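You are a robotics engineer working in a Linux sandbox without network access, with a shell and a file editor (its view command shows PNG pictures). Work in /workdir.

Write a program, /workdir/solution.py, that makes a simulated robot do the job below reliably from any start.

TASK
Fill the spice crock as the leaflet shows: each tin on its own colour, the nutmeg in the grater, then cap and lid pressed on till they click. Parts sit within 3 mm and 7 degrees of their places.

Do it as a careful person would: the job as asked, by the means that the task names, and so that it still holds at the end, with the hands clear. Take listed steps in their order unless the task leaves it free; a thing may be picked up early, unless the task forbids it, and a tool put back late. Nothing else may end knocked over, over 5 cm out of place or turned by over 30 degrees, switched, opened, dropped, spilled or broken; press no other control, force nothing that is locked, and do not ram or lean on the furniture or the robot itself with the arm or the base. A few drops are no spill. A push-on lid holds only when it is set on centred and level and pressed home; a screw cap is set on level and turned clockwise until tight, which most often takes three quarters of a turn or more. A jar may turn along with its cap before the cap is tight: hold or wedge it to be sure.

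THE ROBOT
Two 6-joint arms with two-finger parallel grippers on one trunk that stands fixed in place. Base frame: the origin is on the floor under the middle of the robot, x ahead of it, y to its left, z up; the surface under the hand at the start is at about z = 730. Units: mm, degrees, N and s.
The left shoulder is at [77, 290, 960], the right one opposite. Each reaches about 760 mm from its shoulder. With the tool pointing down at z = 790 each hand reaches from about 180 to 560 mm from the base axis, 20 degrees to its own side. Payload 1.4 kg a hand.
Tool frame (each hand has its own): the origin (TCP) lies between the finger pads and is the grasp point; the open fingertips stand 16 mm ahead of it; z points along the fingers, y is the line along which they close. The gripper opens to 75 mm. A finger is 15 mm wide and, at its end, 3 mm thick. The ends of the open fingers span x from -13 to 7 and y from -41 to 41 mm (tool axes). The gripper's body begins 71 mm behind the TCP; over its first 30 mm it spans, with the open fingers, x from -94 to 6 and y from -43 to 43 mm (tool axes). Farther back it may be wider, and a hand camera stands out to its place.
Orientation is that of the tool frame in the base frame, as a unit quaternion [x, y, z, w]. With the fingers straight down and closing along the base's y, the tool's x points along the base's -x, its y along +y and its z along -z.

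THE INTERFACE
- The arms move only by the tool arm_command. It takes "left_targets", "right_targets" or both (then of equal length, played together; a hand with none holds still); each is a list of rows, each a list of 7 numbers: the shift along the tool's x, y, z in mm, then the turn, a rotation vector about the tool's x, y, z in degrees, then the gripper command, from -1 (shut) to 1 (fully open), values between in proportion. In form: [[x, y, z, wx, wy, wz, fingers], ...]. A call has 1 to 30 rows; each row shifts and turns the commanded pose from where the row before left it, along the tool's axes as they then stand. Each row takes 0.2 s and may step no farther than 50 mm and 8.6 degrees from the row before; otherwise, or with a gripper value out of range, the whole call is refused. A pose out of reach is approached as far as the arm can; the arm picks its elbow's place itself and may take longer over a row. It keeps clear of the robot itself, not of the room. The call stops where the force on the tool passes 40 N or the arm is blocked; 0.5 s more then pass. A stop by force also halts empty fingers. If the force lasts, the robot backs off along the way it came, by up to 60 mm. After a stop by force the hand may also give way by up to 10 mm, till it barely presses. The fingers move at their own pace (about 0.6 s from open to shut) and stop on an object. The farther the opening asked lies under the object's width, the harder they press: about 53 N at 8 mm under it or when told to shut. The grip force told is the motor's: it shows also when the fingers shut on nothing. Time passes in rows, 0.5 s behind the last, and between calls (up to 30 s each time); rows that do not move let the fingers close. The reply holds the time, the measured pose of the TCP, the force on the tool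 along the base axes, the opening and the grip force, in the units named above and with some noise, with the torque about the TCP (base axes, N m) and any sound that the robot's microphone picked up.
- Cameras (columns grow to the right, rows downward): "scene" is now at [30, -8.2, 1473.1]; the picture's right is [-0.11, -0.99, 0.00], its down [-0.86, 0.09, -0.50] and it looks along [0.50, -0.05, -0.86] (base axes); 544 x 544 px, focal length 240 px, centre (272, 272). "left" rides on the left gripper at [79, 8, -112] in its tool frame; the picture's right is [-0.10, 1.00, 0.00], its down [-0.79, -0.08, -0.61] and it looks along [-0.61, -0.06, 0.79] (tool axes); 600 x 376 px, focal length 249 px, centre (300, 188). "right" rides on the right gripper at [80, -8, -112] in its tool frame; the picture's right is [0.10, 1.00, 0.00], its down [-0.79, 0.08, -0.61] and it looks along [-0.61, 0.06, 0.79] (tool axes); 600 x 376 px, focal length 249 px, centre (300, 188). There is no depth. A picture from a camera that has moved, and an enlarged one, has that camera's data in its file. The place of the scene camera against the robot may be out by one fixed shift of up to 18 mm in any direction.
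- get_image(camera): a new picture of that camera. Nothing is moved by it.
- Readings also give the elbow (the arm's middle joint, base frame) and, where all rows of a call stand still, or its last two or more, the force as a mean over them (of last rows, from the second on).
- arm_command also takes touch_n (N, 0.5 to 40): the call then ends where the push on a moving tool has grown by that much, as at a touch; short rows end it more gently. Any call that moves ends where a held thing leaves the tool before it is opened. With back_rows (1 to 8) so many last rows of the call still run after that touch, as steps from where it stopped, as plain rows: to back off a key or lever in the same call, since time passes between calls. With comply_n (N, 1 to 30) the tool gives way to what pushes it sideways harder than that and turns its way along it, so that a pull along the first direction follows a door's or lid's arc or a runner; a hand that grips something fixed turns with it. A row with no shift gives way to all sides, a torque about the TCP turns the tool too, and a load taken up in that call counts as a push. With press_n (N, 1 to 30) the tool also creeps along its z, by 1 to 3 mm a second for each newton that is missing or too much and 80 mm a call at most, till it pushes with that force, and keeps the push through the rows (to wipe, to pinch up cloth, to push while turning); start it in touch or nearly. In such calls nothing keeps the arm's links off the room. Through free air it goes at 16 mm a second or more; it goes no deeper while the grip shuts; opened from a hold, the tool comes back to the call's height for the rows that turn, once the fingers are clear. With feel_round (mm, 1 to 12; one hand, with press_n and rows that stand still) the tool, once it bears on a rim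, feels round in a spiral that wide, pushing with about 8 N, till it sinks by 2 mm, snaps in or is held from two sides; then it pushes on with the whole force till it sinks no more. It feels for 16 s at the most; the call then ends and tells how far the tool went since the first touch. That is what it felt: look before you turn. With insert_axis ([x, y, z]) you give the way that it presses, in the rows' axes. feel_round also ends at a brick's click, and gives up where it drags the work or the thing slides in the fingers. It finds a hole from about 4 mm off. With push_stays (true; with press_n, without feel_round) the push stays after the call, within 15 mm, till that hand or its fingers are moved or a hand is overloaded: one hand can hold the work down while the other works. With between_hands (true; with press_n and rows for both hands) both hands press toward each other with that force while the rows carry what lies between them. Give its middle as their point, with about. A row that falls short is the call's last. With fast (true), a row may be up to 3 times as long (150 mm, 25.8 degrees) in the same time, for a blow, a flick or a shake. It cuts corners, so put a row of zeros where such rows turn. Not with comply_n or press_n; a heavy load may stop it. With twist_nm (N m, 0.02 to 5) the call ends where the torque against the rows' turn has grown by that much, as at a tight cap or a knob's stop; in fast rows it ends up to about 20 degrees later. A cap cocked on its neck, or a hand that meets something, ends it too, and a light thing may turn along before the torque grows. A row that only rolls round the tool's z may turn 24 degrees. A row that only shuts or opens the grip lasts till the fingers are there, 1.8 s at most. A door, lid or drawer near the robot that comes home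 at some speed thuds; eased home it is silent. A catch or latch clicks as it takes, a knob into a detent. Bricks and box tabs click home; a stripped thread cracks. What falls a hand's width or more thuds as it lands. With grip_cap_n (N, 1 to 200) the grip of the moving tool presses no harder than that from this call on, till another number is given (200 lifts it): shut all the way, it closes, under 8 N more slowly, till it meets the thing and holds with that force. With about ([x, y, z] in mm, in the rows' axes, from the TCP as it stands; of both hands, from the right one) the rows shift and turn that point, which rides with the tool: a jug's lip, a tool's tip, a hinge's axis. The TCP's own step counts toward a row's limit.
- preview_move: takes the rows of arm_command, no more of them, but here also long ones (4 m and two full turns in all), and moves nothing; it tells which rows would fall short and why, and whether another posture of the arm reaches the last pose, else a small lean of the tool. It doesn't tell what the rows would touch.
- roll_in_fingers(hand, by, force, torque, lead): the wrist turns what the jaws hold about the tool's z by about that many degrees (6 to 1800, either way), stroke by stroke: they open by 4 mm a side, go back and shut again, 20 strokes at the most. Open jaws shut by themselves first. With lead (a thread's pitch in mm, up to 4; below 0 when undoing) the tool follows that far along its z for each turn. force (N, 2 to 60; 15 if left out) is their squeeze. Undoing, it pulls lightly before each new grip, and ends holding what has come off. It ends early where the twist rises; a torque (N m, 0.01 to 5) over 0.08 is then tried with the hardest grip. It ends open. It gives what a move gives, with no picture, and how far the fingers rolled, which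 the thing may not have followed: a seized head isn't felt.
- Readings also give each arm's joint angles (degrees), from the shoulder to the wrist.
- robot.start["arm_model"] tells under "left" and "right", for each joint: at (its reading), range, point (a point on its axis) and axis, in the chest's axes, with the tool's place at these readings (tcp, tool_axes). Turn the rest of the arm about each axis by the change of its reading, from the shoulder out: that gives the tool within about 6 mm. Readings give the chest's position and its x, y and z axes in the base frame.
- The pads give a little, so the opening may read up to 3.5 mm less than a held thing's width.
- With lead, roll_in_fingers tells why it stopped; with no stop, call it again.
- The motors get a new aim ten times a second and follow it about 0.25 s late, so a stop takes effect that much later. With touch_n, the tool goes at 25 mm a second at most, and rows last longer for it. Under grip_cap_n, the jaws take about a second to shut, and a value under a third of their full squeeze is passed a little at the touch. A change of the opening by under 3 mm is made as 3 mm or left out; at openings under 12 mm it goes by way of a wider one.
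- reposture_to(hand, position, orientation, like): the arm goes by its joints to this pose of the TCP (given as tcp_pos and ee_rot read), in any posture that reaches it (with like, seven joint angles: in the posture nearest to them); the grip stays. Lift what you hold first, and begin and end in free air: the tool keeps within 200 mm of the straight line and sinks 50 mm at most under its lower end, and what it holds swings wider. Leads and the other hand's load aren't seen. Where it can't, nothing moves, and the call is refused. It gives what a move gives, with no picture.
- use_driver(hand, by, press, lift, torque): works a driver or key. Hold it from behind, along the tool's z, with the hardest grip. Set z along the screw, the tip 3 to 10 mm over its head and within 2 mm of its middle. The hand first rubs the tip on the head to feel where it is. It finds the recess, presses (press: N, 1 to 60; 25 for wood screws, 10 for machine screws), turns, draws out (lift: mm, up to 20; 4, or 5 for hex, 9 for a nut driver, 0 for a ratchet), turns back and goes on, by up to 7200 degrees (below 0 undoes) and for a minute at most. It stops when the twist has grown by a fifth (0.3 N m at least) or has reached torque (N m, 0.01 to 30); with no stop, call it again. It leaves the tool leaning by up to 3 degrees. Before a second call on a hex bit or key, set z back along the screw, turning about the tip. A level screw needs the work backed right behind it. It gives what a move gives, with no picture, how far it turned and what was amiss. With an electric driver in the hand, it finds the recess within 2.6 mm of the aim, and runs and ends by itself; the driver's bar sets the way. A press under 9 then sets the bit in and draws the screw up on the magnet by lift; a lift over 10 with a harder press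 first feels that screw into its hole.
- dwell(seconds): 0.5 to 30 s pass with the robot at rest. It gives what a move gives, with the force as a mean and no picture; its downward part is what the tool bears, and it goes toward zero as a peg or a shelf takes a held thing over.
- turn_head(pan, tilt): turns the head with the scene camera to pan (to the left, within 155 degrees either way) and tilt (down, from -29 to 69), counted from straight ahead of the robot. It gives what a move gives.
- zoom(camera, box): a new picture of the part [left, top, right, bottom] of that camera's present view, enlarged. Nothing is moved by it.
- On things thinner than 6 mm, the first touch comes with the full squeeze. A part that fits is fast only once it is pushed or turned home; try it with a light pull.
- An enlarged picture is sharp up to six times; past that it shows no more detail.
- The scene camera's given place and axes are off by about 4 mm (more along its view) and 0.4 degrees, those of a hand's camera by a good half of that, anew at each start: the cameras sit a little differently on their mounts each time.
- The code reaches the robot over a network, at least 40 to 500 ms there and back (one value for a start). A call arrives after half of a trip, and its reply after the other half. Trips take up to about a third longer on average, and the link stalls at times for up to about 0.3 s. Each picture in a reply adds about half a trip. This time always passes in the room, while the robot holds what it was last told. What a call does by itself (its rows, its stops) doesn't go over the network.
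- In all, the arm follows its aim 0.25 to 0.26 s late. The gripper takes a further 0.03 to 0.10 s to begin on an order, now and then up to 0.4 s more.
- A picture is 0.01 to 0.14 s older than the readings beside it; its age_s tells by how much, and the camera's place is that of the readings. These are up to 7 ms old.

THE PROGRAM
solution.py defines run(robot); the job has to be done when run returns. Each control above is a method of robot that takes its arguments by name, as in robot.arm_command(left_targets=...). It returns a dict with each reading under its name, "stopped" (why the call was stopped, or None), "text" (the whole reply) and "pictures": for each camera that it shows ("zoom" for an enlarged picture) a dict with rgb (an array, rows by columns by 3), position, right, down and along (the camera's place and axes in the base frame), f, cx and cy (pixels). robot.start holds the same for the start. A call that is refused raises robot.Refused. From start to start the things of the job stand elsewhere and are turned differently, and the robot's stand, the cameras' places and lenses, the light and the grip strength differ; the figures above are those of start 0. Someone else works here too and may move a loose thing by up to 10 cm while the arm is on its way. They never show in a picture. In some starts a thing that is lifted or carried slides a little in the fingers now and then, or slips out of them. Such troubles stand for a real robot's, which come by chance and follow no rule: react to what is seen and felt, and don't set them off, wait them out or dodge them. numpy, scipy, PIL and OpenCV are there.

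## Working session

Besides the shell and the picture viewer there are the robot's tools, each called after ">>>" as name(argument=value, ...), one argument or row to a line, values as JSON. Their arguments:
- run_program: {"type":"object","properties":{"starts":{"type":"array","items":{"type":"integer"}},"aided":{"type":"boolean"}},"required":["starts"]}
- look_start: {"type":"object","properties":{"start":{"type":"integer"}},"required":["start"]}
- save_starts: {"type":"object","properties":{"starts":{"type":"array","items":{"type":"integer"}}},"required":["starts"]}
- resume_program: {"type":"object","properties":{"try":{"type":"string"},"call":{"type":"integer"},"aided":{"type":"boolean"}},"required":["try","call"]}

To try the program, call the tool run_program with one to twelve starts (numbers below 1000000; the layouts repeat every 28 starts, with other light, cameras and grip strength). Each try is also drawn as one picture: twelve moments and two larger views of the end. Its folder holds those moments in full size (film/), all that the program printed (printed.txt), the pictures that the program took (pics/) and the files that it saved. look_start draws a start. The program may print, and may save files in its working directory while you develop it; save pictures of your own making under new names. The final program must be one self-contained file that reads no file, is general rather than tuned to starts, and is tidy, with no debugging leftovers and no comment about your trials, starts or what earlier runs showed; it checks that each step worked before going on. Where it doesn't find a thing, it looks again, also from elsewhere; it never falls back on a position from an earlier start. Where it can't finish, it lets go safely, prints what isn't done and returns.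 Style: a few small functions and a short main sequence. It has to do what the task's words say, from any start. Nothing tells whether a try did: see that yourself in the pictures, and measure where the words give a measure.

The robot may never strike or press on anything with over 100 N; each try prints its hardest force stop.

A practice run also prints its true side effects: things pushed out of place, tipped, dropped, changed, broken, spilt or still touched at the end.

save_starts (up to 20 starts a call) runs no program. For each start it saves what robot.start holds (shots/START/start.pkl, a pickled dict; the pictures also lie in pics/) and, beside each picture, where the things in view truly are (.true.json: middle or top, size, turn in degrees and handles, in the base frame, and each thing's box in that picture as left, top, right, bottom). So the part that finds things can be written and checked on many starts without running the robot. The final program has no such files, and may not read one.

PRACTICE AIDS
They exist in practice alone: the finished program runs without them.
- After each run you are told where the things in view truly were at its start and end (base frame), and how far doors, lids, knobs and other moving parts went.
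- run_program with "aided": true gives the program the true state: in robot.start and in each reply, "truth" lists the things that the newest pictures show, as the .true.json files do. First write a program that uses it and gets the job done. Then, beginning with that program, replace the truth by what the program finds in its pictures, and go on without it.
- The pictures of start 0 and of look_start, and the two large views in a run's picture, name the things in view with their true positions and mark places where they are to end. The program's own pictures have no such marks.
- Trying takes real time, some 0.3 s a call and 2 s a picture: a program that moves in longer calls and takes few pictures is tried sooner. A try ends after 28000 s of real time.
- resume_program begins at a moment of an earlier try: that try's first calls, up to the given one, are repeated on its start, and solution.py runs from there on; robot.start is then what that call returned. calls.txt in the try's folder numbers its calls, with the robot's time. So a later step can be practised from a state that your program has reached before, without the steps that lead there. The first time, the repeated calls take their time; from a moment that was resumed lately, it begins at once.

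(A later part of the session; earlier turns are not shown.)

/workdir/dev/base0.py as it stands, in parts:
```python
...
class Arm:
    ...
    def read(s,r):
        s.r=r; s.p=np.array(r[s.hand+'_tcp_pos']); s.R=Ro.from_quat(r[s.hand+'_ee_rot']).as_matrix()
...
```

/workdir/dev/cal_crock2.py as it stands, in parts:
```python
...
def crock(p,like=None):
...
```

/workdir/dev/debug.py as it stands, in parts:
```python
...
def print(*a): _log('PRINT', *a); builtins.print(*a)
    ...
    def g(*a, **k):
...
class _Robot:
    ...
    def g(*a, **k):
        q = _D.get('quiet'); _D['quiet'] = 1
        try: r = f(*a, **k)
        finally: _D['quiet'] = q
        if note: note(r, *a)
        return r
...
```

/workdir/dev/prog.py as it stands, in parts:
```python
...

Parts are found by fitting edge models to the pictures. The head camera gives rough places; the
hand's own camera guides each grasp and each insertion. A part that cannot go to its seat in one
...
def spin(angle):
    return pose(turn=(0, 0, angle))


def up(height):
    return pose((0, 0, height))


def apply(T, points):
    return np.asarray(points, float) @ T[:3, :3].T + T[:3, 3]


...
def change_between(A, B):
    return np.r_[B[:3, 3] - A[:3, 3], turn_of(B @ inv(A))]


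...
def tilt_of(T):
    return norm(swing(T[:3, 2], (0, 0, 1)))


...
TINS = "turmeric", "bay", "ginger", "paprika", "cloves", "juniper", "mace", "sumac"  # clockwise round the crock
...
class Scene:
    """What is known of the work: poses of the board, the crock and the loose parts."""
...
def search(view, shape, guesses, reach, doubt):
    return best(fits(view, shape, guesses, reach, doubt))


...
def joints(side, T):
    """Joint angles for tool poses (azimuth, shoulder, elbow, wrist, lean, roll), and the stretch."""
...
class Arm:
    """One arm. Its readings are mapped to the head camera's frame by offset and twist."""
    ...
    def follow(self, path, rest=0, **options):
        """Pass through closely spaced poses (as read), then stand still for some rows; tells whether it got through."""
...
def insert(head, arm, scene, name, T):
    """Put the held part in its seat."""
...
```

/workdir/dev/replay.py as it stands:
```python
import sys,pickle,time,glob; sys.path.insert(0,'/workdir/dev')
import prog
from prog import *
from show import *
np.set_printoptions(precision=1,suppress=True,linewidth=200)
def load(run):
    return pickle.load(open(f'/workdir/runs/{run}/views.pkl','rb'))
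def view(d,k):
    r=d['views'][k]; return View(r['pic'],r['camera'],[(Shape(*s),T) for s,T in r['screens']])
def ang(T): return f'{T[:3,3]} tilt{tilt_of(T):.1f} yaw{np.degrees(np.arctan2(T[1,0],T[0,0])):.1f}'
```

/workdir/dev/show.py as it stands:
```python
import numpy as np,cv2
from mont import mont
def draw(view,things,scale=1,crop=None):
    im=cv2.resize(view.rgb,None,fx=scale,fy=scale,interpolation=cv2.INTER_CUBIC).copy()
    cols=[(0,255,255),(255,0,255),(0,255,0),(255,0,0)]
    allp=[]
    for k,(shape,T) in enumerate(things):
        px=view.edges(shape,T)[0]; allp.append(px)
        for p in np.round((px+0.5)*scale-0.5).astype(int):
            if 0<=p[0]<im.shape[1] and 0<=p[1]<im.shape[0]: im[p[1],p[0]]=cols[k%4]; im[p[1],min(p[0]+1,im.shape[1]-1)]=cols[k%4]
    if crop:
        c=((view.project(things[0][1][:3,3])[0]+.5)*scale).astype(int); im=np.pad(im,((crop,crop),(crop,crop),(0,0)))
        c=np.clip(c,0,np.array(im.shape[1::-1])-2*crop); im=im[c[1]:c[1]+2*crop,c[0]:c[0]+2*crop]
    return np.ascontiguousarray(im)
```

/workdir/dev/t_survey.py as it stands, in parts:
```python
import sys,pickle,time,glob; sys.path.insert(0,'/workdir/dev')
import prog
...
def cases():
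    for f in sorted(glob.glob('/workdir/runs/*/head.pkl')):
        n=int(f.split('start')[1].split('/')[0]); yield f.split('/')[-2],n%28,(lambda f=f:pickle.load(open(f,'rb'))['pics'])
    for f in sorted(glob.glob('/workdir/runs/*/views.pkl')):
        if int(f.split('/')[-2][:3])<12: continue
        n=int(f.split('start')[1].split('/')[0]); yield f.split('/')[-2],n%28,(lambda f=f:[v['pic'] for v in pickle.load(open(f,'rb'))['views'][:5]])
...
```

View /tmp/g.png

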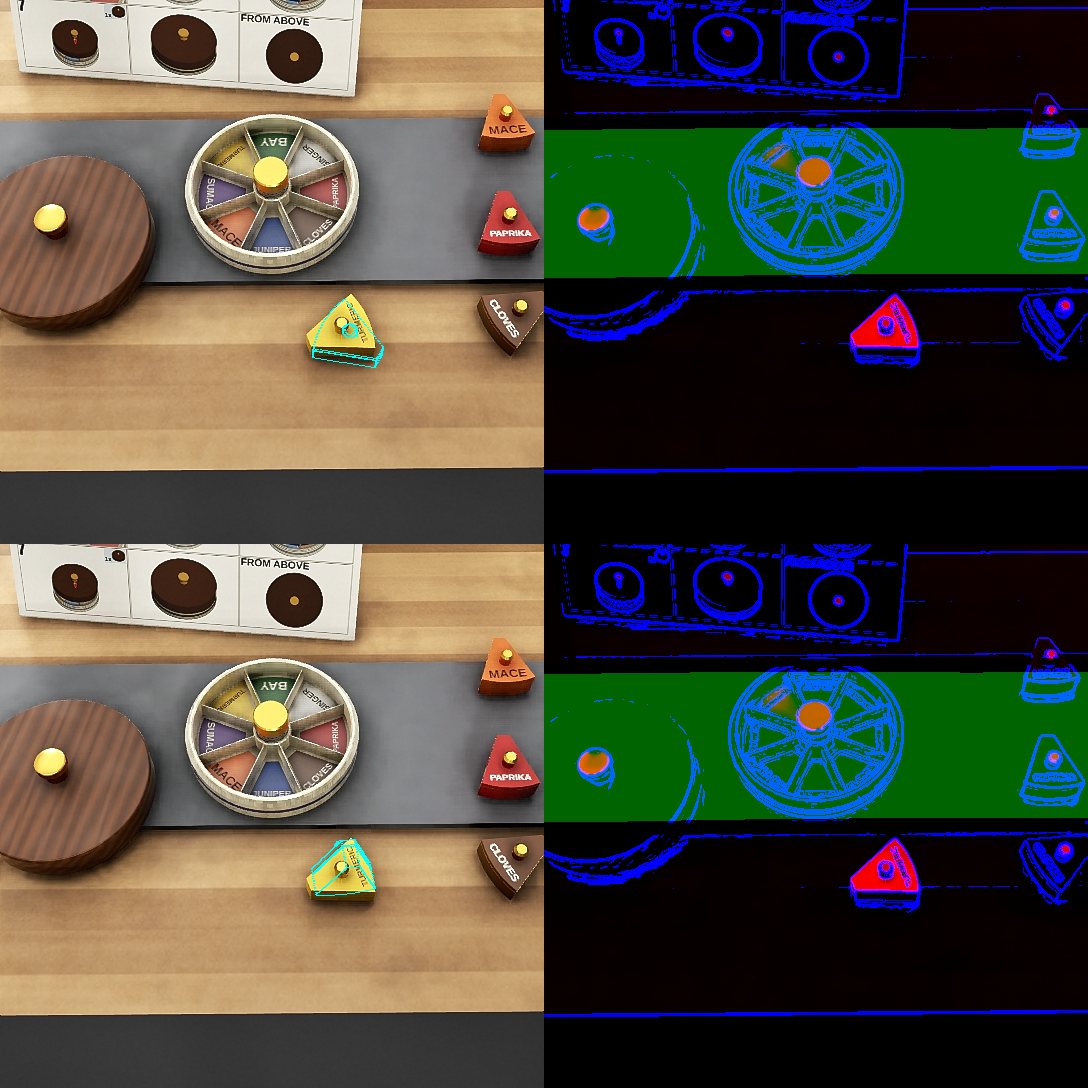

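```bash
cd /workdir; awk '/plan -> ginger/{f=1} f' runs/022_start61/log.txt | grep -v "^v.* crock\|MOVED" | awk '/plan -> paprika/{s=1} /plan -> cloves/{s=0} /plan -> juniper/{s=1} !s' | cut -c1-200 | sed 's/  */ /g'
```

```text
plan -> ginger right lean 32 pick q[ -6 39 64 46 -24 54] s439 put [555.9 -90.5 757.3] q[ 18 38 59 49 14 -18] s449 final True
[454 #231] pick right ginger
 v101 tin 0.74 [ 566.4 -389.3 747.5] tilt3.3 yaw-150.7 moved [-1.5 -2.1 -3.9 -0.9 3.6 -0.8]
 v102 tin 0.69 [ 567.7 -384.6 747.4] tilt3.1 yaw-150.2 moved [ 1.4 4.7 -0.1 0.4 0.1 0.5]
 reach -> off [ 0.4 0.2 0.3 0.2 -0.2 -0.4]
 set_fingers -> w 12.9
 v103 tin 0.67 [ 569.9 -383.7 772.1] tilt3.2 yaw-150.4 moved [ 0.9 -0.6 0.8 0.2 0.3 -0.4]
[473 #240] insert right ginger
 v104 tin 0.63 [554.5 -93.6 824.1] tilt0.4 yaw-45.1 moved [-0.7 -0.7 0.5 0. 0.2 0.2]
 v104 crock 0.48 [516. -46.6 750.1] tilt1.2 yaw0.2 moved [-0.5 4.8 -0.1 0.9 -0.3 -0. ]
 v105 tin 0.65 [554.7 -88.9 816.5] tilt1.0 yaw-44.2 moved [-0.1 -0.1 -0. -0.1 0.1 -0.2]
 v105 crock 0.47 [514.9 -46.2 748.3] tilt1.0 yaw0.1 moved [-1.1 0.4 -1.8 -0. 0.3 -0.1]
 v106 tin 0.62 [554.1 -86.4 808.4] tilt1.0 yaw-44.6 moved [ 0.1 0.2 -0.1 0.2 -0.1 0.3]
 v106 crock 0.48 [515.1 -46.2 748.4] tilt1.0 yaw0.2 moved [ 0.2 0. 0.1 -0. -0. 0. ]
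 line_up -> [-0.3 -1. 53.5 0. 0.1] true r53.1 z824.0 t0
 CMD 249 {'press_n': 6} stopped: {} F [-4.0, -2.6, 7.6] w 12.9 [557.0, -100.8, 812.1]
 press -> at [-0.3 3.9 18.8 0.6 -0.3] F[-1.1 -1.4 5.6]
 CMD 250 {'press_n': 6, 'feel_round': 4} stopped: {'the right tool went since the first touch': [-1.1, -1.3, -2.0]} F [3.5, -3.3, 7.1] w 12.9 [555.5, -101.8, 809.5]
 press -> at [ 0.5 3.8 16.6 1.9 -3. ] F[-1.2 -2.5 7.4]
 lower -> False ginger [ 0.5 3.8 16.6 1.9 -3. ]
 v107 tin 0.63 [544.4 -84. 812.9] tilt2.0 yaw-44.7 moved [-0.9 0.4 1.2 0.8 1. 0.8]
 v107 crock 0.48 [515.9 -45.9 749.8] tilt1.0 yaw0.2 moved [-0.6 5.5 -0.4 0.8 -0.3 -0.1]
 v108 tin 0.65 [552. -86.6 817.2] tilt0.9 yaw-45.0 moved [-0.1 -0.1 0. -0.1 0.1 -0.2]
 v108 crock 0.47 [515.4 -46.2 748.1] tilt1.0 yaw0.3 moved [-0.5 -0.3 -1.6 -0. 0.2 0.1]
 v109 tin 0.62 [554.3 -86.1 807.8] tilt0.9 yaw-44.6 moved [ 0. 0. 0.1 0. -0.1 0.1]
 v109 crock 0.47 [515.7 -45.9 748.1] tilt1.0 yaw0.2 moved [ 0.3 0.3 -0. 0.1 -0. -0. ]
 line_up -> [-0.8 -1.1 53.1 -0.2 0. ] true r52.3 z824.0 t1
 CMD 258 {'press_n': 6} stopped: {} F [-4.1, -3.1, 12.0] w 12.9 [554.5, -103.6, 792.4]
 press -> at [-4. -0.2 0.5 -0.2 0.3] F[-0.7 -1. 3.5]
 lower -> True ginger [-4. -0.2 0.5 -0.2 0.3]
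v111 tin 0.74 [556.3 -89. 757.5] tilt0.6 yaw-44.6 moved [-0.2 0.7 0.2 -0.1 -0.3 -0.2]
stays_in -> ginger True true r50.9 z772.0 t0
survey -> v112 
plan -> cloves right lean -21 pick q[-14 53 99 35 20 63] s334 put [478.1 -90.5 756.8] q[ 38 33 57 21 -23 -80] s455 final True
[587 #292] pick right cloves
 v126 tin 0.53 [ 354.5 -261. 741.1] tilt2.6 yaw29.5 moved [-0.9 4.5 2.5 -0.6 2.6 0.6]
 v127 tin 0.51 [ 355.3 -260.3 741.5] tilt3.0 yaw29.9 moved [ 0.8 0.6 0.5 -0. 0.4 0.3]
 reach -> off [-0. 0.3 0.7 0.1 -0.1 -0.2]
 set_fingers -> w 13.1
 v128 tin 0.64 [ 356.7 -260.3 767. ] tilt3.1 yaw29.9 moved [ 0.7 -1.2 -0.3 -0.4 0.1 0.2]
[605 #301] insert right cloves
 v129 tin 0.52 [479.9 -88.9 826.1] tilt1.3 yaw-135.4 moved [-0.4 0.2 -0.8 -0.2 0.4 -0.1]
 v129 crock 0.45 [509.7 -50.5 752.2] tilt2.3 yaw1.2 moved [-7.3 0.3 2.1 0.1 2.6 0.6]
 v130 tin 0.52 [475.4 -96. 818.4] tilt1.8 yaw-133.0 moved [ 0.5 -0.4 0.8 -0.4 -0.7 -0. ]
 v130 crock 0.43 [509.9 -50.2 751.4] tilt2.3 yaw0.8 moved [ 0.2 0.3 -0.8 -0. 0.1 -0.4]
 v131 tin 0.53 [472.9 -89.7 812.8] tilt1.8 yaw-133.6 moved [ 0. 0.2 -0.6 0.1 -0.5 0.2]
 v131 crock 0.44 [510. -50.3 751.3] tilt2.3 yaw0.9 moved [ 0.1 -0.1 -0.1 0.1 -0.1 0. ]
 line_up -> [ 1.3 0.5 53.2 -0.3 -0.4] true r51.7 z828.0 t1
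 CMD 310 {'press_n': 6} stopped: {} F [-4.0, -2.6, 6.1] w 13.1 [483.2, -106.3, 814.1]
 press -> at [ 1.8 -4.2 13.1 -1.2 -0.9] F[-1.9 -1.3 3.8]
 CMD 311 {'press_n': 6, 'feel_round': 4} stopped: {'the right tool went since the first touch': [3.4, -4.9, -7.4]} F [1.5, 1.9, 9.4] w 13.1 [484.8, -108.0, 806.7]
 press -> at [ 3.5 -9.5 5.9 -5.5 -1.2] F[-2.2 -4.7 7.2]
 lower -> False cloves [ 3.5 -9.5 5.9 -5.5 -1.2]
 v132 tin 0.40 [477.9 -92.8 799.6] tilt7.2 yaw-135.0 moved [-1.1 -6.8 -8.2 6.1 1.8 3. ]
 v132 crock 0.43 [511.2 -50.1 753.2] tilt2.1 yaw0.5 moved [-5.8 0.7 3. 0.2 2.3 -0.2]
 v133 tin 0.37 [477.2 -85.2 820. ] tilt2.7 yaw-134.8 moved [ 1.5 5.1 -2.5 -1.2 0.6 -1.2]
 v133 crock 0.45 [508.7 -47.7 752.6] tilt2.6 yaw0.2 moved [-2.4 2.4 -0.6 -0.4 0.6 -0.2]
 v134 tin 0.43 [476.5 -86.2 807.5] tilt8.4 yaw-134.8 moved [ 2.5 1.7 -7.7 8.1 -3.8 0.3]
 v134 crock 0.45 [509.2 -47.7 751.9] tilt2.5 yaw0.4 moved [ 0.5 0. -0.7 0. -0.1 0.1]
 v135 tin 0.34 [476.7 -85.3 816.3] tilt3.3 yaw-133.2 moved [ 3. 6.8 -4.3 -0.8 0.2 0.5]
 v135 crock 0.44 [507.8 -48.9 753. ] tilt3.1 yaw0.1 moved [-1.5 -1.1 1. -0.2 0.6 -0.2]
 v136 tin 0.40 [478.4 -81.4 806.3] tilt4.3 yaw-133.0 moved [ 3.5 7.7 -10.4 2.2 -1.6 0.1]
 v136 crock 0.44 [508.9 -48.3 754. ] tilt2.8 yaw0.1 moved [ 1.1 0.6 1. 0.2 -0.3 -0. ]
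 v137 tin 0.39 [475.1 -87.1 805.3] tilt7.2 yaw-133.0 moved [-0.9 -2.1 -2.5 3.3 0.8 0.1]
 v137 crock 0.44 [508.9 -48.4 754.3] tilt2.6 yaw0.2 moved [ 0.1 -0.1 0.3 0.2 -0.2 0. ]
 v138 tin 0.44 [474.7 -88.5 800.6] tilt5.0 yaw-133.0 moved [ 1.3 1. -7. -1.7 -1. -0.3]
 v138 crock 0.44 [508.5 -47.9 754.3] tilt2.8 yaw0.2 moved [-0.4 0.5 0. -0. 0.2 0.1]
 v139 tin 0.43 [473.3 -90.1 799.2] tilt4.9 yaw-134.8 moved [ 0.6 2.6 -3.8 0.6 -0.3 -2. ]
 v139 crock 0.44 [508.4 -47.6 754.2] tilt2.9 yaw0.3 moved [-0.2 0.3 -0. -0. 0.1 0. ]
 line_up -> [ 3.6 -3. 36.2 4.5 -3.2] true r64.1 z858.0 t22
 CMD 329 {'press_n': 6} stopped: {} F [-0.6, 0.4, 1.0] w 13.1 [475.3, -105.2, 848.3]
 press -> at [ 5.1 -2.6 -1.2 4.7 -3.5] F[-1. -1. 1.]
 lower -> True cloves [ 5.1 -2.6 -1.2 4.7 -3.5]
v141 tin 0.27 [482.7 -89.4 757.3] tilt10.2 yaw-133.9 moved [ 4.6 -1.5 0.5 0.7 -9.8 0.1]
stays_in -> cloves False true r48.6 z787.0 t28
survey -> v142 cloves 0.34 [ 620.1 -159. 761.4] tilt38.5 yaw-69.2
TROUBLE no grasp takes the cloves to its seat
PRINT Looking again: no grasp takes the cloves to its seat.
v146 tin 0.27 [482.5 -89.4 757. ] tilt8.8 yaw-133.5 moved [ 4.4 -1.5 0.3 1.6 -8.2 0.7]
stays_in -> cloves False true r48.6 z787.0 t28
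survey -> v147 cloves 0.26 [ 618.9 -135.2 762.8] tilt38.4 yaw-68.9
TROUBLE no grasp takes the cloves to its seat
PRINT Looking again: no grasp takes the cloves to its seat.
v152 tin 0.26 [482.2 -89.9 757. ] tilt8.3 yaw-133.6 moved [ 4.1 -2. 0.3 0.6 -7.9 0.6]
stays_in -> cloves False true r48.6 z787.0 t28
survey -> v153 cloves 0.24 [602.1 -7.3 785.9] tilt33.9 yaw64.2
survey -> v159 cloves 0.26
TROUBLE no grasp takes the cloves to its seat
PRINT Looking again: no grasp takes the cloves to its seat.
v164 tin 0.25 [482.2 -89. 757. ] tilt8.2 yaw-133.2 moved [ 4.1 -1.1 0.3 2.7 -7.3 1. ]
stays_in -> cloves True true r48.6 z787.0 t28
survey -> v165 
```

```bash
cd /workdir
sed -n 305,311p runs/022_start61/calls.txt; cat > solution.py <<'E'
import sys, pickle; sys.path.insert(0,'/workdir/dev')
from prog import *
np.set_printoptions(precision=1,suppress=True)
def run(robot):
    r=robot.dwell(seconds=0.5); robot.start={**robot.start,**r,'pictures':{'right':robot.get_image(camera='right')['pictures']['right']}}
    arm=Arm(robot,'right',-1); arm.opening=0; T0=arm.reading; q0=joints(-1,T0)[0]
    for k in range(1,8):
        arm.follow([up(-4)@arm.reading,up(-8)@arm.reading][:1+(k<3)],rest=1)
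        print(change_between(T0,arm.reading),(joints(-1,arm.reading)[0]-q0)-(joints(-1,up((arm.reading-T0)[2,3])@T0)[0]-q0),arm.force)
    print(joints(-1,up(-35)@T0)[0]-q0)
E
for s in 60 63 66; do echo == $s; grep -B7 -A4 "held thing left" runs/022_start$s/log.txt | grep -v "^v.* crock" | head -12| cut -c1-170| sed 's/  */ /g'; done; for s in 62 71; do echo == $s; grep -B6 "TROUBLE the left arm falls" runs/022_start$s/log.txt | grep -v "^v.* crock" | sed 's/survey.*|/survey/' | cut -c1-170| sed 's/  */ /g'; done
```

```text
305 619.8 s arm_command
306 620.0 s zoom
307 633.4 s arm_command
308 633.5 s zoom
309 637.5 s arm_command
310 640.5 s arm_command
311 657.4 s arm_command
== 60
survey -> v156 
plan -> sumac right lean 38 pick q[ -7 64 109 67 -36 60] s299 put [534.1 101. 746.7] q[40 31 50 60 4 -1] s468 final True
[785 #366] pick right sumac
 v159 tin 0.75 [ 448.4 -426.7 737.2] tilt2.8 yaw-27.0 moved [ 7.1 -6.3 -3.1 3.2 -0.2 -0.5]
 v160 tin 0.74 [ 449.2 -428.7 737.8] tilt2.4 yaw-26.4 moved [ 0.8 -1.9 0.6 -0.5 -0.3 0.6]
 reach -> off [ 0.4 0.4 -0.2 0.2 -0.4 -0.4]
 set_fingers -> w 13.2
 CMD 374 {} stopped: stopped in row 5 (right hand): the held thing left the tool; the commanded pose is now the measured one {} F [0.8, -0.5, -1.6] w 0.0 [438.3, -421.5,
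 TROUBLE the sumac is not in the fingers
PRINT Looking again: the sumac is not in the fingers.
[807 #374] let_go right sumac
== 63
[562 #271] pick right juniper
 v120 tin 0.52 [ 481.8 -396.6 734.3] tilt4.1 yaw69.3 moved [-14.2 6.7 -3.7 -2.4 3.9 0.4]
 v121 tin 0.60 [ 484.6 -393.1 733.6] tilt4.4 yaw69.6 moved [ 2.8 3.5 -0.8 0.1 0.4 0.3]
 reach -> off [ 1.2 -0.3 0.7 0.1 -0.2 -0. ]
 set_fingers -> w 13.2
 v122 tin 0.67 [ 486.8 -391.7 759.4] tilt4.5 yaw69.5 moved [ 1.8 -0.9 1.6 0.1 0. 0. ]
[583 #280] insert right juniper
 CMD 281 {} stopped: stopped in row 6 (right hand): the held thing left the tool; the commanded pose is now the measured one {} F [1.6, -0.5, 0.1] w 0.0 [469.2, -373.3, 
 TROUBLE stopped in row 6 (right hand): the held thing left the tool; the commanded pose is now the measured one
PRINT Looking again: stopped in row 6 (right hand): the held thing left the tool; the commanded pose is now the measured one.
[586 #281] let_go right juniper
survey -> v125 juniper 0.54 [ 467.9 -394.3 738.1] tilt0.5 yaw86.2
== 66
survey -> v138 
plan -> sumac right lean 26 pick q[-20 63 104 54 -21 60] s318 put [468.9 63.6 754. ] q[39 35 53 43 4 -8] s461 final True
[674 #319] pick right sumac
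 v141 tin 0.78 [ 379.2 -432.8 745.3] tilt3.0 yaw-39.9 moved [-10.3 8.1 -2.1 -0.3 3.9 -0.4]
 v142 tin 0.80 [ 380.5 -432.5 745.1] tilt3.1 yaw-39.9 moved [ 1.3 0.3 -0.2 0.1 0. 0.1]
 reach -> off [-0. -0.1 -0.9 -0. 0.1 -0. ]
 set_fingers -> w 13.2
 CMD 327 {} stopped: stopped in row 4 (right hand): the held thing left the tool; the commanded pose is now the measured one {} F [0.4, 0.1, -2.4] w 0.0 [391.0, -440.6, 
 TROUBLE the sumac is not in the fingers
PRINT Looking again: the sumac is not in the fingers.
[696 #327] let_go right sumac
== 62
survey nutmeg 0.51 [508.3 456.7 748.3] tilt0.0 yaw-0.7
plan -> grater left lean 48 pick q[ 53 20 49 1 -27 -36] s470 put [441.3 6.9 755. ] q[-41 54 104 98 12 -13] s318 final True
[38 #23] pick left grater
 v15 grater 0.59 [347.8 511.5 764.2] tilt94.0 yaw-113.4 moved [ 2.9 12.1 12.5 -6.8 1.5 -0.8]
 TROUBLE the left arm falls short
--
survey -> v18 
plan -> grater left lean 48 pick q[ 53 19 48 0 -27 -35] s472 put [441.3 6.9 755. ] q[-41 54 104 98 12 -13] s318 final True
[73 #32] pick left grater
 v21 grater 0.54 [347.6 510.8 763. ] tilt93.0 yaw-43.6 moved [ 2.7 11.4 11.2 -4.9 -3.1 -0.4]
 TROUBLE the left arm falls short
== 71
stays_in -> paprika True true r52.0 z772.0 t0
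survey -> v102 
plan -> cloves left lean 70 pick q[-64 37 112 133 -3 108] s291 put [ 459.8 -152. 770.1] q[-66 23 65 91 36 79] s436 final False
[616 #235] pick left cloves
 v105 tin 0.59 [ 364.9 -154.3 753.8] tilt88.4 yaw-91.1 moved [ 4.2 -5.6 -4.2 -1.3 0.5 0. ]
 v106 tin 0.61 [ 368.7 -159. 749.8] tilt88.1 yaw-90.9 moved [ 3.8 -4.7 -3.9 4.9 0.1 0.2]
 TROUBLE the left arm falls short
```

>>> resume_program(
  try="runs/022_start61",
  call=308,
  aided=true,
)

```text
start 61: the program ran to its end; ended at 643 s after 9 calls; force stops 0; side effects: sb cloves is still touched; picture: runs/023_start61/film.png
truly, at the start (base frame, mm): round spice crock middle [523.0, -60.0, 759.0], turned -90.0 degrees; paprika wedge tin middle [468.0, -284.0, 764.0], turned -115.0 degrees; ginger wedge tin middle [577.0, -395.0, 764.0], turned -150.0 degrees; bay wedge tin middle [372.0, -381.0, 752.0], turned -172.0 degrees; turmeric wedge tin middle [578.0, -219.0, 764.0], turned 170.0 degrees; sumac wedge tin middle [473.0, -529.0, 764.0], turned 10.0 degrees; mace wedge tin middle [576.0, -313.0, 764.0], turned 135.0 degrees; juniper wedge tin middle [575.0, -543.0, 761.0], turned -101.0 degrees; cloves wedge tin middle [360.0, -275.0, 752.0], turned 29.0 degrees; nutmeg grater middle [673.0, 376.0, 745.0], turned 85.0 degrees; whole nutmeg middle [499.0, 325.0, 752.0], turned 22.0 degrees; grater cap middle [443.0, 361.0, 749.0], turned -139.0 degrees; spice crock lid middle [558.0, 180.0, 775.0], turned 5.0 degrees; grey work board middle [527.0, -60.0, 738.0], turned -90.0 degrees
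truly, at the end (base frame, mm): round spice crock middle [524.0, -60.0, 759.0], turned -90.0 degrees; paprika wedge tin middle [523.0, -112.0, 772.0], turned -90.0 degrees; ginger wedge tin middle [560.0, -96.0, 772.0], turned -45.0 degrees; bay wedge tin middle [578.0, -59.0, 772.0], turned 0.0 degrees; turmeric wedge tin middle [561.0, -21.0, 772.0], turned 46.0 degrees; sumac wedge tin middle [473.0, -529.0, 764.0], turned 10.0 degrees; mace wedge tin middle [576.0, -313.0, 764.0], turned 135.0 degrees; juniper wedge tin middle [575.0, -544.0, 761.0], turned -101.0 degrees; cloves wedge tin middle [485.0, -92.0, 794.0], turned -135.0 degrees; whole nutmeg middle [526.0, -62.0, 764.0], turned -13.0 degrees; grater cap middle [524.0, -60.0, 789.0], turned -180.0 degrees; spice crock lid middle [558.0, 180.0, 775.0], turned 5.0 degrees; grey work board middle [527.0, -60.0, 738.0], turned -90.0 degrees; spice crock leaflet middle [774.0, -161.0, 863.0], turned -89.0 degrees
[ 0.9 -0.1 -6.6  0.2 -0.  -0.2] [-0.1 -0.2 -0.4 -0.2  0.1  0.1] [ 0.2 -0.2  0.5]
[  1.   -0.2 -14.7   0.2  -0.   -0.3] [-0.1 -0.2 -0.5 -0.2  0.2  0.2] [ 0.1 -0.9  0.6]
[  1.    0.  -18.6   0.2   0.1  -0.3] [-0.2 -0.2 -0.6 -0.3  0.3  0.1] [-0.3 -0.4  1.9]
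[  0.9   0.1 -21.6   0.2   0.1  -0.3] [-0.1 -0.2 -0.6 -0.3  0.3  0.1] [-0.5  0.1  1.8]
[  0.8   0.  -26.4   0.2   0.1  -0.3] [-0.1 -0.2 -0.5 -0.3  0.3  0.1] [-0.5 -0.6  2.1]
[  0.6  -0.1 -30.6   0.1   0.2  -0.3] [-0.1 -0.3 -0.6 -0.4  0.2  0.1] [ 0.7 -0.4  1.3]
[  0.6   0.2 -33.9   0.2   0.1  -0.3] [-0.1 -0.2 -0.5 -0.3  0.3  0.1] [ 0.1 -0.4  2.8]
[ 0.  -2.6  3.4  6.   0.   0. ]
```

```bash
cd /workdir; cat > dev/t_lineups.py <<'E'
# collects last line-up views of debug runs with true lateral error -> /tmp/lineups.pkl
from replay import *
import re
out=[]
for f in sorted(glob.glob('/workdir/runs/*/views.pkl')):
    run=f.split('/')[-2]
    if not any(run.startswith(a) for a in sys.argv[1:]): continue
    d=load(run); L=open(f'/workdir/runs/{run}/log.txt').read().split('\n'); name=None
    for i,l in enumerate(L):
        m=re.search(r'\] insert (\w+) (\w+)',l)
        if m: side,name=m.groups()
        if 'line_up ->' in l and name!='lid':
            k=int(re.search(r'v(\d+)',L[i-1]).group(1)); r=d['views'][k]; t=r['truth']
            if name not in t or 'crock' not in t: continue
            F={n:(T,s) for n,T,s in r['fits']}; crock,cs=F['crock']; part,ps=[v for n,v in F.items() if n!='crock'][0]
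            sc=Scene(None,crock,d['bays'],{},r['seated'])
            seat=crock@sc.seat(name); c=np.array([-2.9,0,22.]) if name in TINS else np.array([0,0,{'grater':21,'cap':7,'nutmeg':10}[name]])
            seen=apply(inv(crock)@part,c)     # part's middle in the crock frame
            yaw=t['crock']['yaw']+90; dy=(yaw-np.degrees(np.arctan2(crock[1,0],crock[0,0]))+22.5)%45-22.5
            cy=np.degrees(np.arctan2(crock[1,0],crock[0,0]))+dy
            true=np.subtract(t[name]['centre'],[*t['crock']['centre'][:2],742]); e=true-apply(spin(cy),seen)
            nxt=' '.join(L[i+1:i+5])
            out.append(dict(run=run,k=k,name=name,side=side,rec=r,bays=d['bays'],crock=crock,part=part,cs=cs,ps=ps,true=true,cy=cy,e=e,c=c,feel='feel_round' in nxt))
pickle.dump(out,open('/tmp/lineups.pkl','wb'))
E=np.array([o['e'] for o in out]); print(len(out),E.mean(0),E.std(0),np.percentile(norm(E[:,:2],axis=1),(50,75,90,95,99)))
for o in sorted(out,key=lambda o:-norm(o['e'][:2]))[:25]: print(o['run'],o['k'],o['name'],o['side'],o['e'],f"tilt{tilt_of(o['crock']):.1f} cs{o['cs']:.2f} ps{o['ps']:.2f}",o['feel'])
print([(o['run'][-2:],o['name'],round(norm(o['e'][:2]),1)) for o in out if o['feel']])
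E
cd dev; python3 t_lineups.py 018 019 022; cd ..; python3 -c "
from PIL import Image
a=[Image.open(f'runs/022_start61/fits/v{k}.jpg') for k in (106,131,132,139)]
m=Image.new('RGB',(1200,752))
for i,x in enumerate(a): m.paste(x,(i%2*600,i//2*376))
m.resize((1600,1003),Image.LANCZOS).save('/tmp/g.png')"
```

```text
271 [-0.3  0.3  1.6] [1.4 1.  3.2] [0.9 1.5 2.2 2.8 4.2]
022_start61 139 cloves right [-16.3   5.7  50.4] tilt2.9 cs0.44 ps0.43 False
018_start3 30 nutmeg left [-3.5  3.   3.7] tilt0.9 cs0.54 ps0.82 False
022_start64 31 nutmeg left [-3.1  2.8  3.2] tilt0.6 cs0.49 ps0.88 False
018_start0 29 nutmeg left [-3.8  1.7  4.7] tilt1.0 cs0.56 ps0.81 False
019_start22 42 nutmeg left [-2.7  2.9  2.9] tilt0.4 cs0.55 ps0.83 False
018_start14 29 nutmeg left [-3.1  2.3  4.1] tilt0.6 cs0.53 ps0.81 False
019_start17 36 nutmeg left [-2.9  2.6  4.5] tilt0.4 cs0.57 ps0.76 False
019_start21 31 nutmeg left [-1.9  3.3  3.8] tilt0.4 cs0.61 ps0.83 False
019_start27 31 nutmeg left [-1.8  3.1  3.9] tilt0.6 cs0.57 ps0.89 False
022_start82 62 nutmeg left [-1.7  2.8  2.5] tilt0.4 cs0.57 ps0.85 False
019_start16 55 nutmeg left [-1.2  3.   3.9] tilt0.6 cs0.57 ps0.91 False
022_start61 40 nutmeg left [-1.7  2.4  2.4] tilt0.4 cs0.50 ps0.95 False
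022_start67 32 nutmeg left [-1.4  2.5  3.7] tilt1.8 cs0.61 ps0.84 False
019_start25 49 nutmeg left [-2.4  1.5  3.9] tilt0.9 cs0.60 ps0.92 False
019_start21 135 sumac right [-1.2  2.6 -1.1] tilt3.0 cs0.46 ps0.78 False
018_start2 28 nutmeg left [-2.5  1.3  2.7] tilt0.2 cs0.57 ps0.84 False
022_start60 32 nutmeg left [-2.5  1.   2.4] tilt0.2 cs0.54 ps0.89 False
019_start20 39 nutmeg left [-1.4  2.2  2.5] tilt0.7 cs0.57 ps0.86 False
019_start19 37 nutmeg left [-2.1  1.5  2.7] tilt0.4 cs0.57 ps0.90 False
019_start21 122 mace right [-2.3  0.9  3.3] tilt1.7 cs0.48 ps0.75 False
022_start69 32 nutmeg left [-1.9  1.7  2.7] tilt0.4 cs0.57 ps0.90 False
022_start63 31 nutmeg left [-1.   2.2  2.5] tilt0.9 cs0.58 ps0.87 False
022_start66 153 sumac right [-2.2 -1.   3.4] tilt0.6 cs0.44 ps0.64 False
019_start24 31 nutmeg left [-1.7  1.7  3. ] tilt0.4 cs0.62 ps0.79 False
022_start66 33 nutmeg left [-2.   1.3  2.9] tilt0.1 cs0.58 ps0.80 False
[('14', 'ginger', np.float64(1.7)), ('t2', 'turmeric', np.float64(0.8)), ('t3', 'paprika', np.float64(0.2)), ('18', 'paprika', np.float64(1.8)), ('26', 'grater', np.float64(1.4)), ('61', 'grater', np.float64(1.4)), ('61', 'ginger', np.float64(2.2)), ('64', 'grater', np.float64(1.1)), ('69', 'grater', np.float64(0.8))]
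```

View /tmp/g.png

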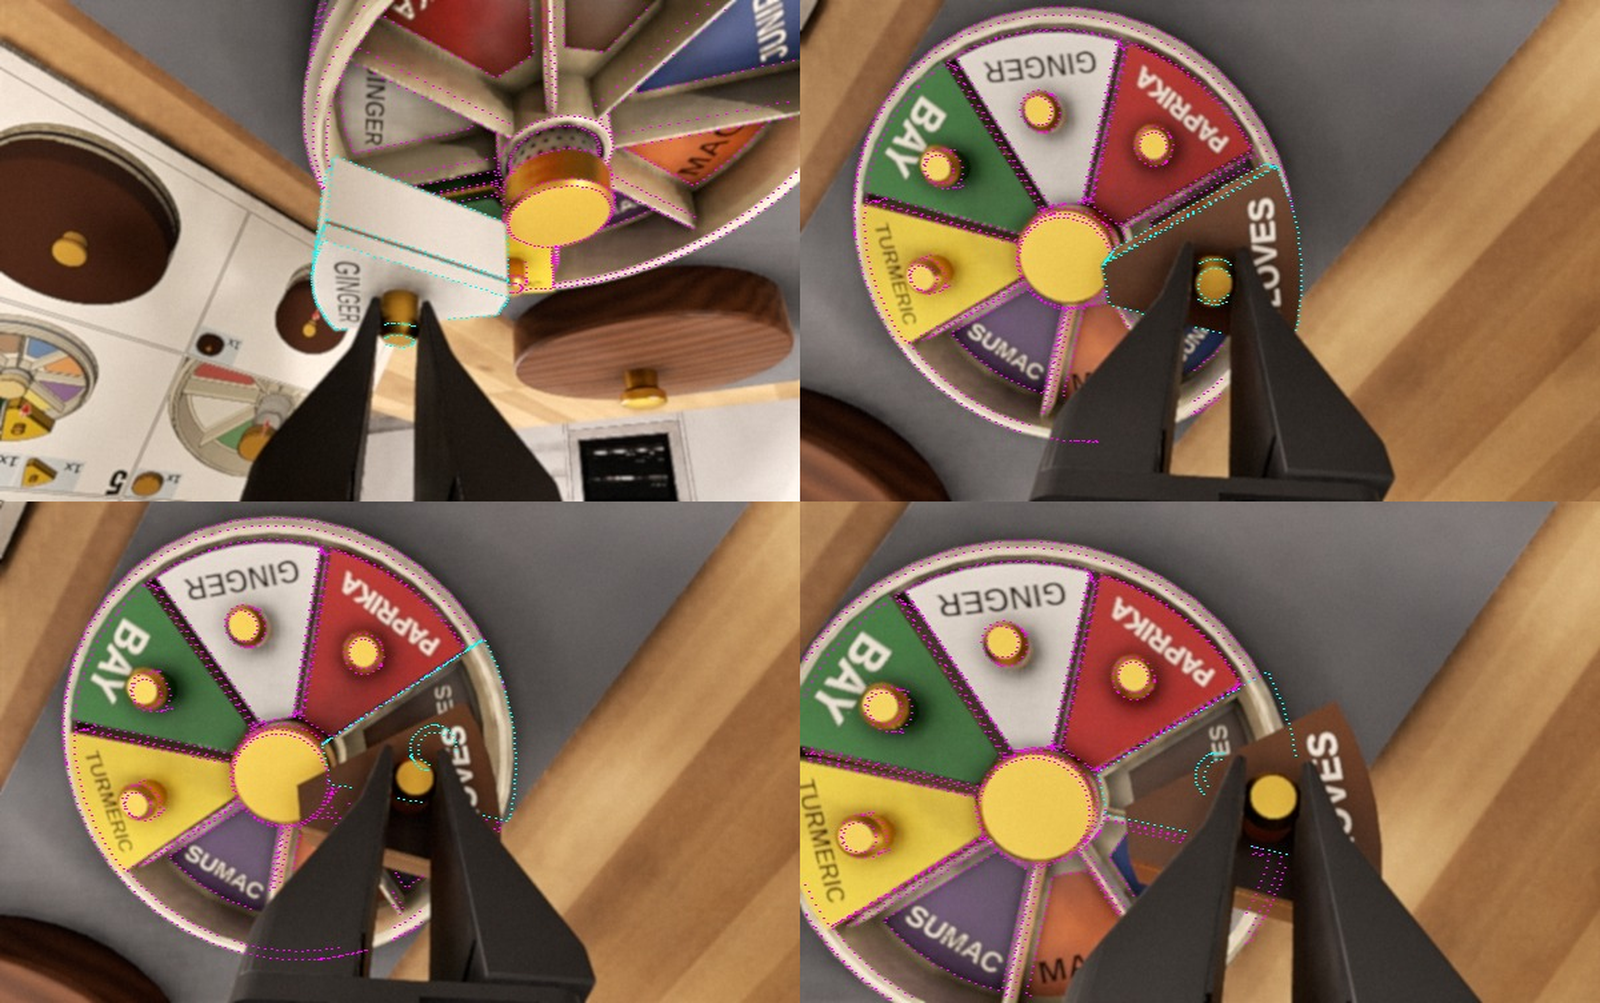

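```bash
cd /workdir; python3 - <<'E'
import re,glob,numpy as np,collections
S=collections.defaultdict(list)
for f in glob.glob('runs/0[12][289]_start*/log.txt'):
    if f.split('/')[1][:3] not in('018','019','022'): continue
    L=open(f).read().split('\n')
    for i,l in enumerate(L):
        if l.startswith('stays_in') and 'nutmeg' not in l and 't28' not in l:
            m=re.search(r'v\d+ (\w+) ([\d.]+) .*moved \[(.*)\]',L[i-1]); mv=np.array(m.group(3).split(),float)
            S[l.split()[2]].append((float(m.group(2)),np.linalg.norm(mv[:3]),np.linalg.norm(mv[3:5]),abs(mv[5])))
for n,v in S.items():
    v=np.array(v); print(n,len(v),np.sort(v[:,0])[:4],np.median(v[:,0]),'max move',v[:,1:].max(0).round(1))
H=collections.defaultdict(list)
for f in glob.glob('runs/0[12][289]_start*/log.txt'):
    if f.split('/')[1][:3] not in('019','022'): continue
    name=None
    for l in open(f):
        m=re.search(r'\] (insert|pick|set_down) \w+ (\w+)',l)
        if m: st,name=m.groups()
        m=re.search(r'  v\d+ (\w+) ([\d.]+) .*moved \[(.*)\]',l)
        if m and name and st!='pick' and m.group(1)!='crock':
            mv=np.array(m.group(3).split(),float); H[name].append((float(m.group(2)),np.linalg.norm(mv[:3]),np.linalg.norm(mv[3:5])))
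for n,v in H.items():
    v=np.array(v); print('hold',n,len(v),np.percentile(v[:,0],(0,5,50)).round(2),np.percentile(v[:,1],(50,95,100)).round(1),np.percentile(v[:,2],(50,95,100)).round(1))
E
python3 - <<'E'
import sys; sys.path.insert(0,'/workdir/dev')
from replay import *
from PIL import Image
d=load('022_start61')
Image.fromarray(np.hstack([d['views'][k]['pic']['rgb'] for k in (141,145)])).save('/tmp/g.png')
E
```

```text
grater 28 [0.43 0.43 0.44 0.45] 0.5 max move [2.5 2.8 1.3]
cap 27 [0.65 0.65 0.66 0.67] 0.69 max move [1.5 1.2 0.8]
turmeric 26 [0.52 0.54 0.55 0.56] 0.61 max move [4.2 3.6 1.2]
bay 26 [0.47 0.48 0.49 0.49] 0.545 max move [3.6 5.  2. ]
ginger 26 [0.6  0.61 0.63 0.63] 0.69 max move [4.4 3.2 1.5]
paprika 26 [0.61 0.63 0.64 0.65] 0.69 max move [1.8 2.3 1.8]
cloves 24 [0.46 0.49 0.5  0.53] 0.595 max move [2.5 2.4 1.5]
juniper 25 [0.59 0.6  0.61 0.64] 0.74 max move [2.5 1.4 1. ]
mace 25 [0.46 0.53 0.55 0.56] 0.65 max move [2.3 2.2 1. ]
sumac 24 [0.56 0.6  0.62 0.62] 0.6950000000000001 max move [2.4 2.1 0.9]
lid 24 [0.51 0.53 0.53 0.55] 0.57 max move [4.8 1.1 1. ]
hold grater 102 [0.42 0.46 0.53] [0.4 4.  4.9] [0.4 3.4 5.2]
hold nutmeg 68 [0.72 0.77 0.88] [0.5 2.  3. ] [0.2 0.6 0.9]
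hold cap 87 [0.52 0.61 0.69] [0.4 1.  1.5] [0.2 0.6 1. ]
hold turmeric 88 [0.6  0.64 0.74] [0.2 0.8 1.4] [0.2 0.4 1.1]
hold bay 74 [0.43 0.56 0.71] [0.2 0.9 1.6] [0.1 0.6 2. ]
hold ginger 73 [0.62 0.63 0.71] [0.1 0.7 1.8] [0.1 0.5 2.4]
hold paprika 69 [0.51 0.55 0.72] [0.2 1.6 2.8] [0.2 1.7 2.4]
hold cloves 73 [0.34 0.4  0.63] [ 0.2  7.6 13.4] [0.2 3.  8.9]
hold juniper 68 [0.46 0.53 0.74] [0.2 0.7 1.1] [0.2 0.6 0.8]
hold mace 65 [0.49 0.6  0.69] [0.2 0.5 0.7] [0.1 0.5 0.6]
hold sumac 65 [0.49 0.6  0.72] [0.2 0.7 1.3] [0.1 0.9 1.7]
hold lid 83 [0.28 0.39 0.43] [ 1.3  5.9 13.4] [ 0.2  1.5 10.2]
```

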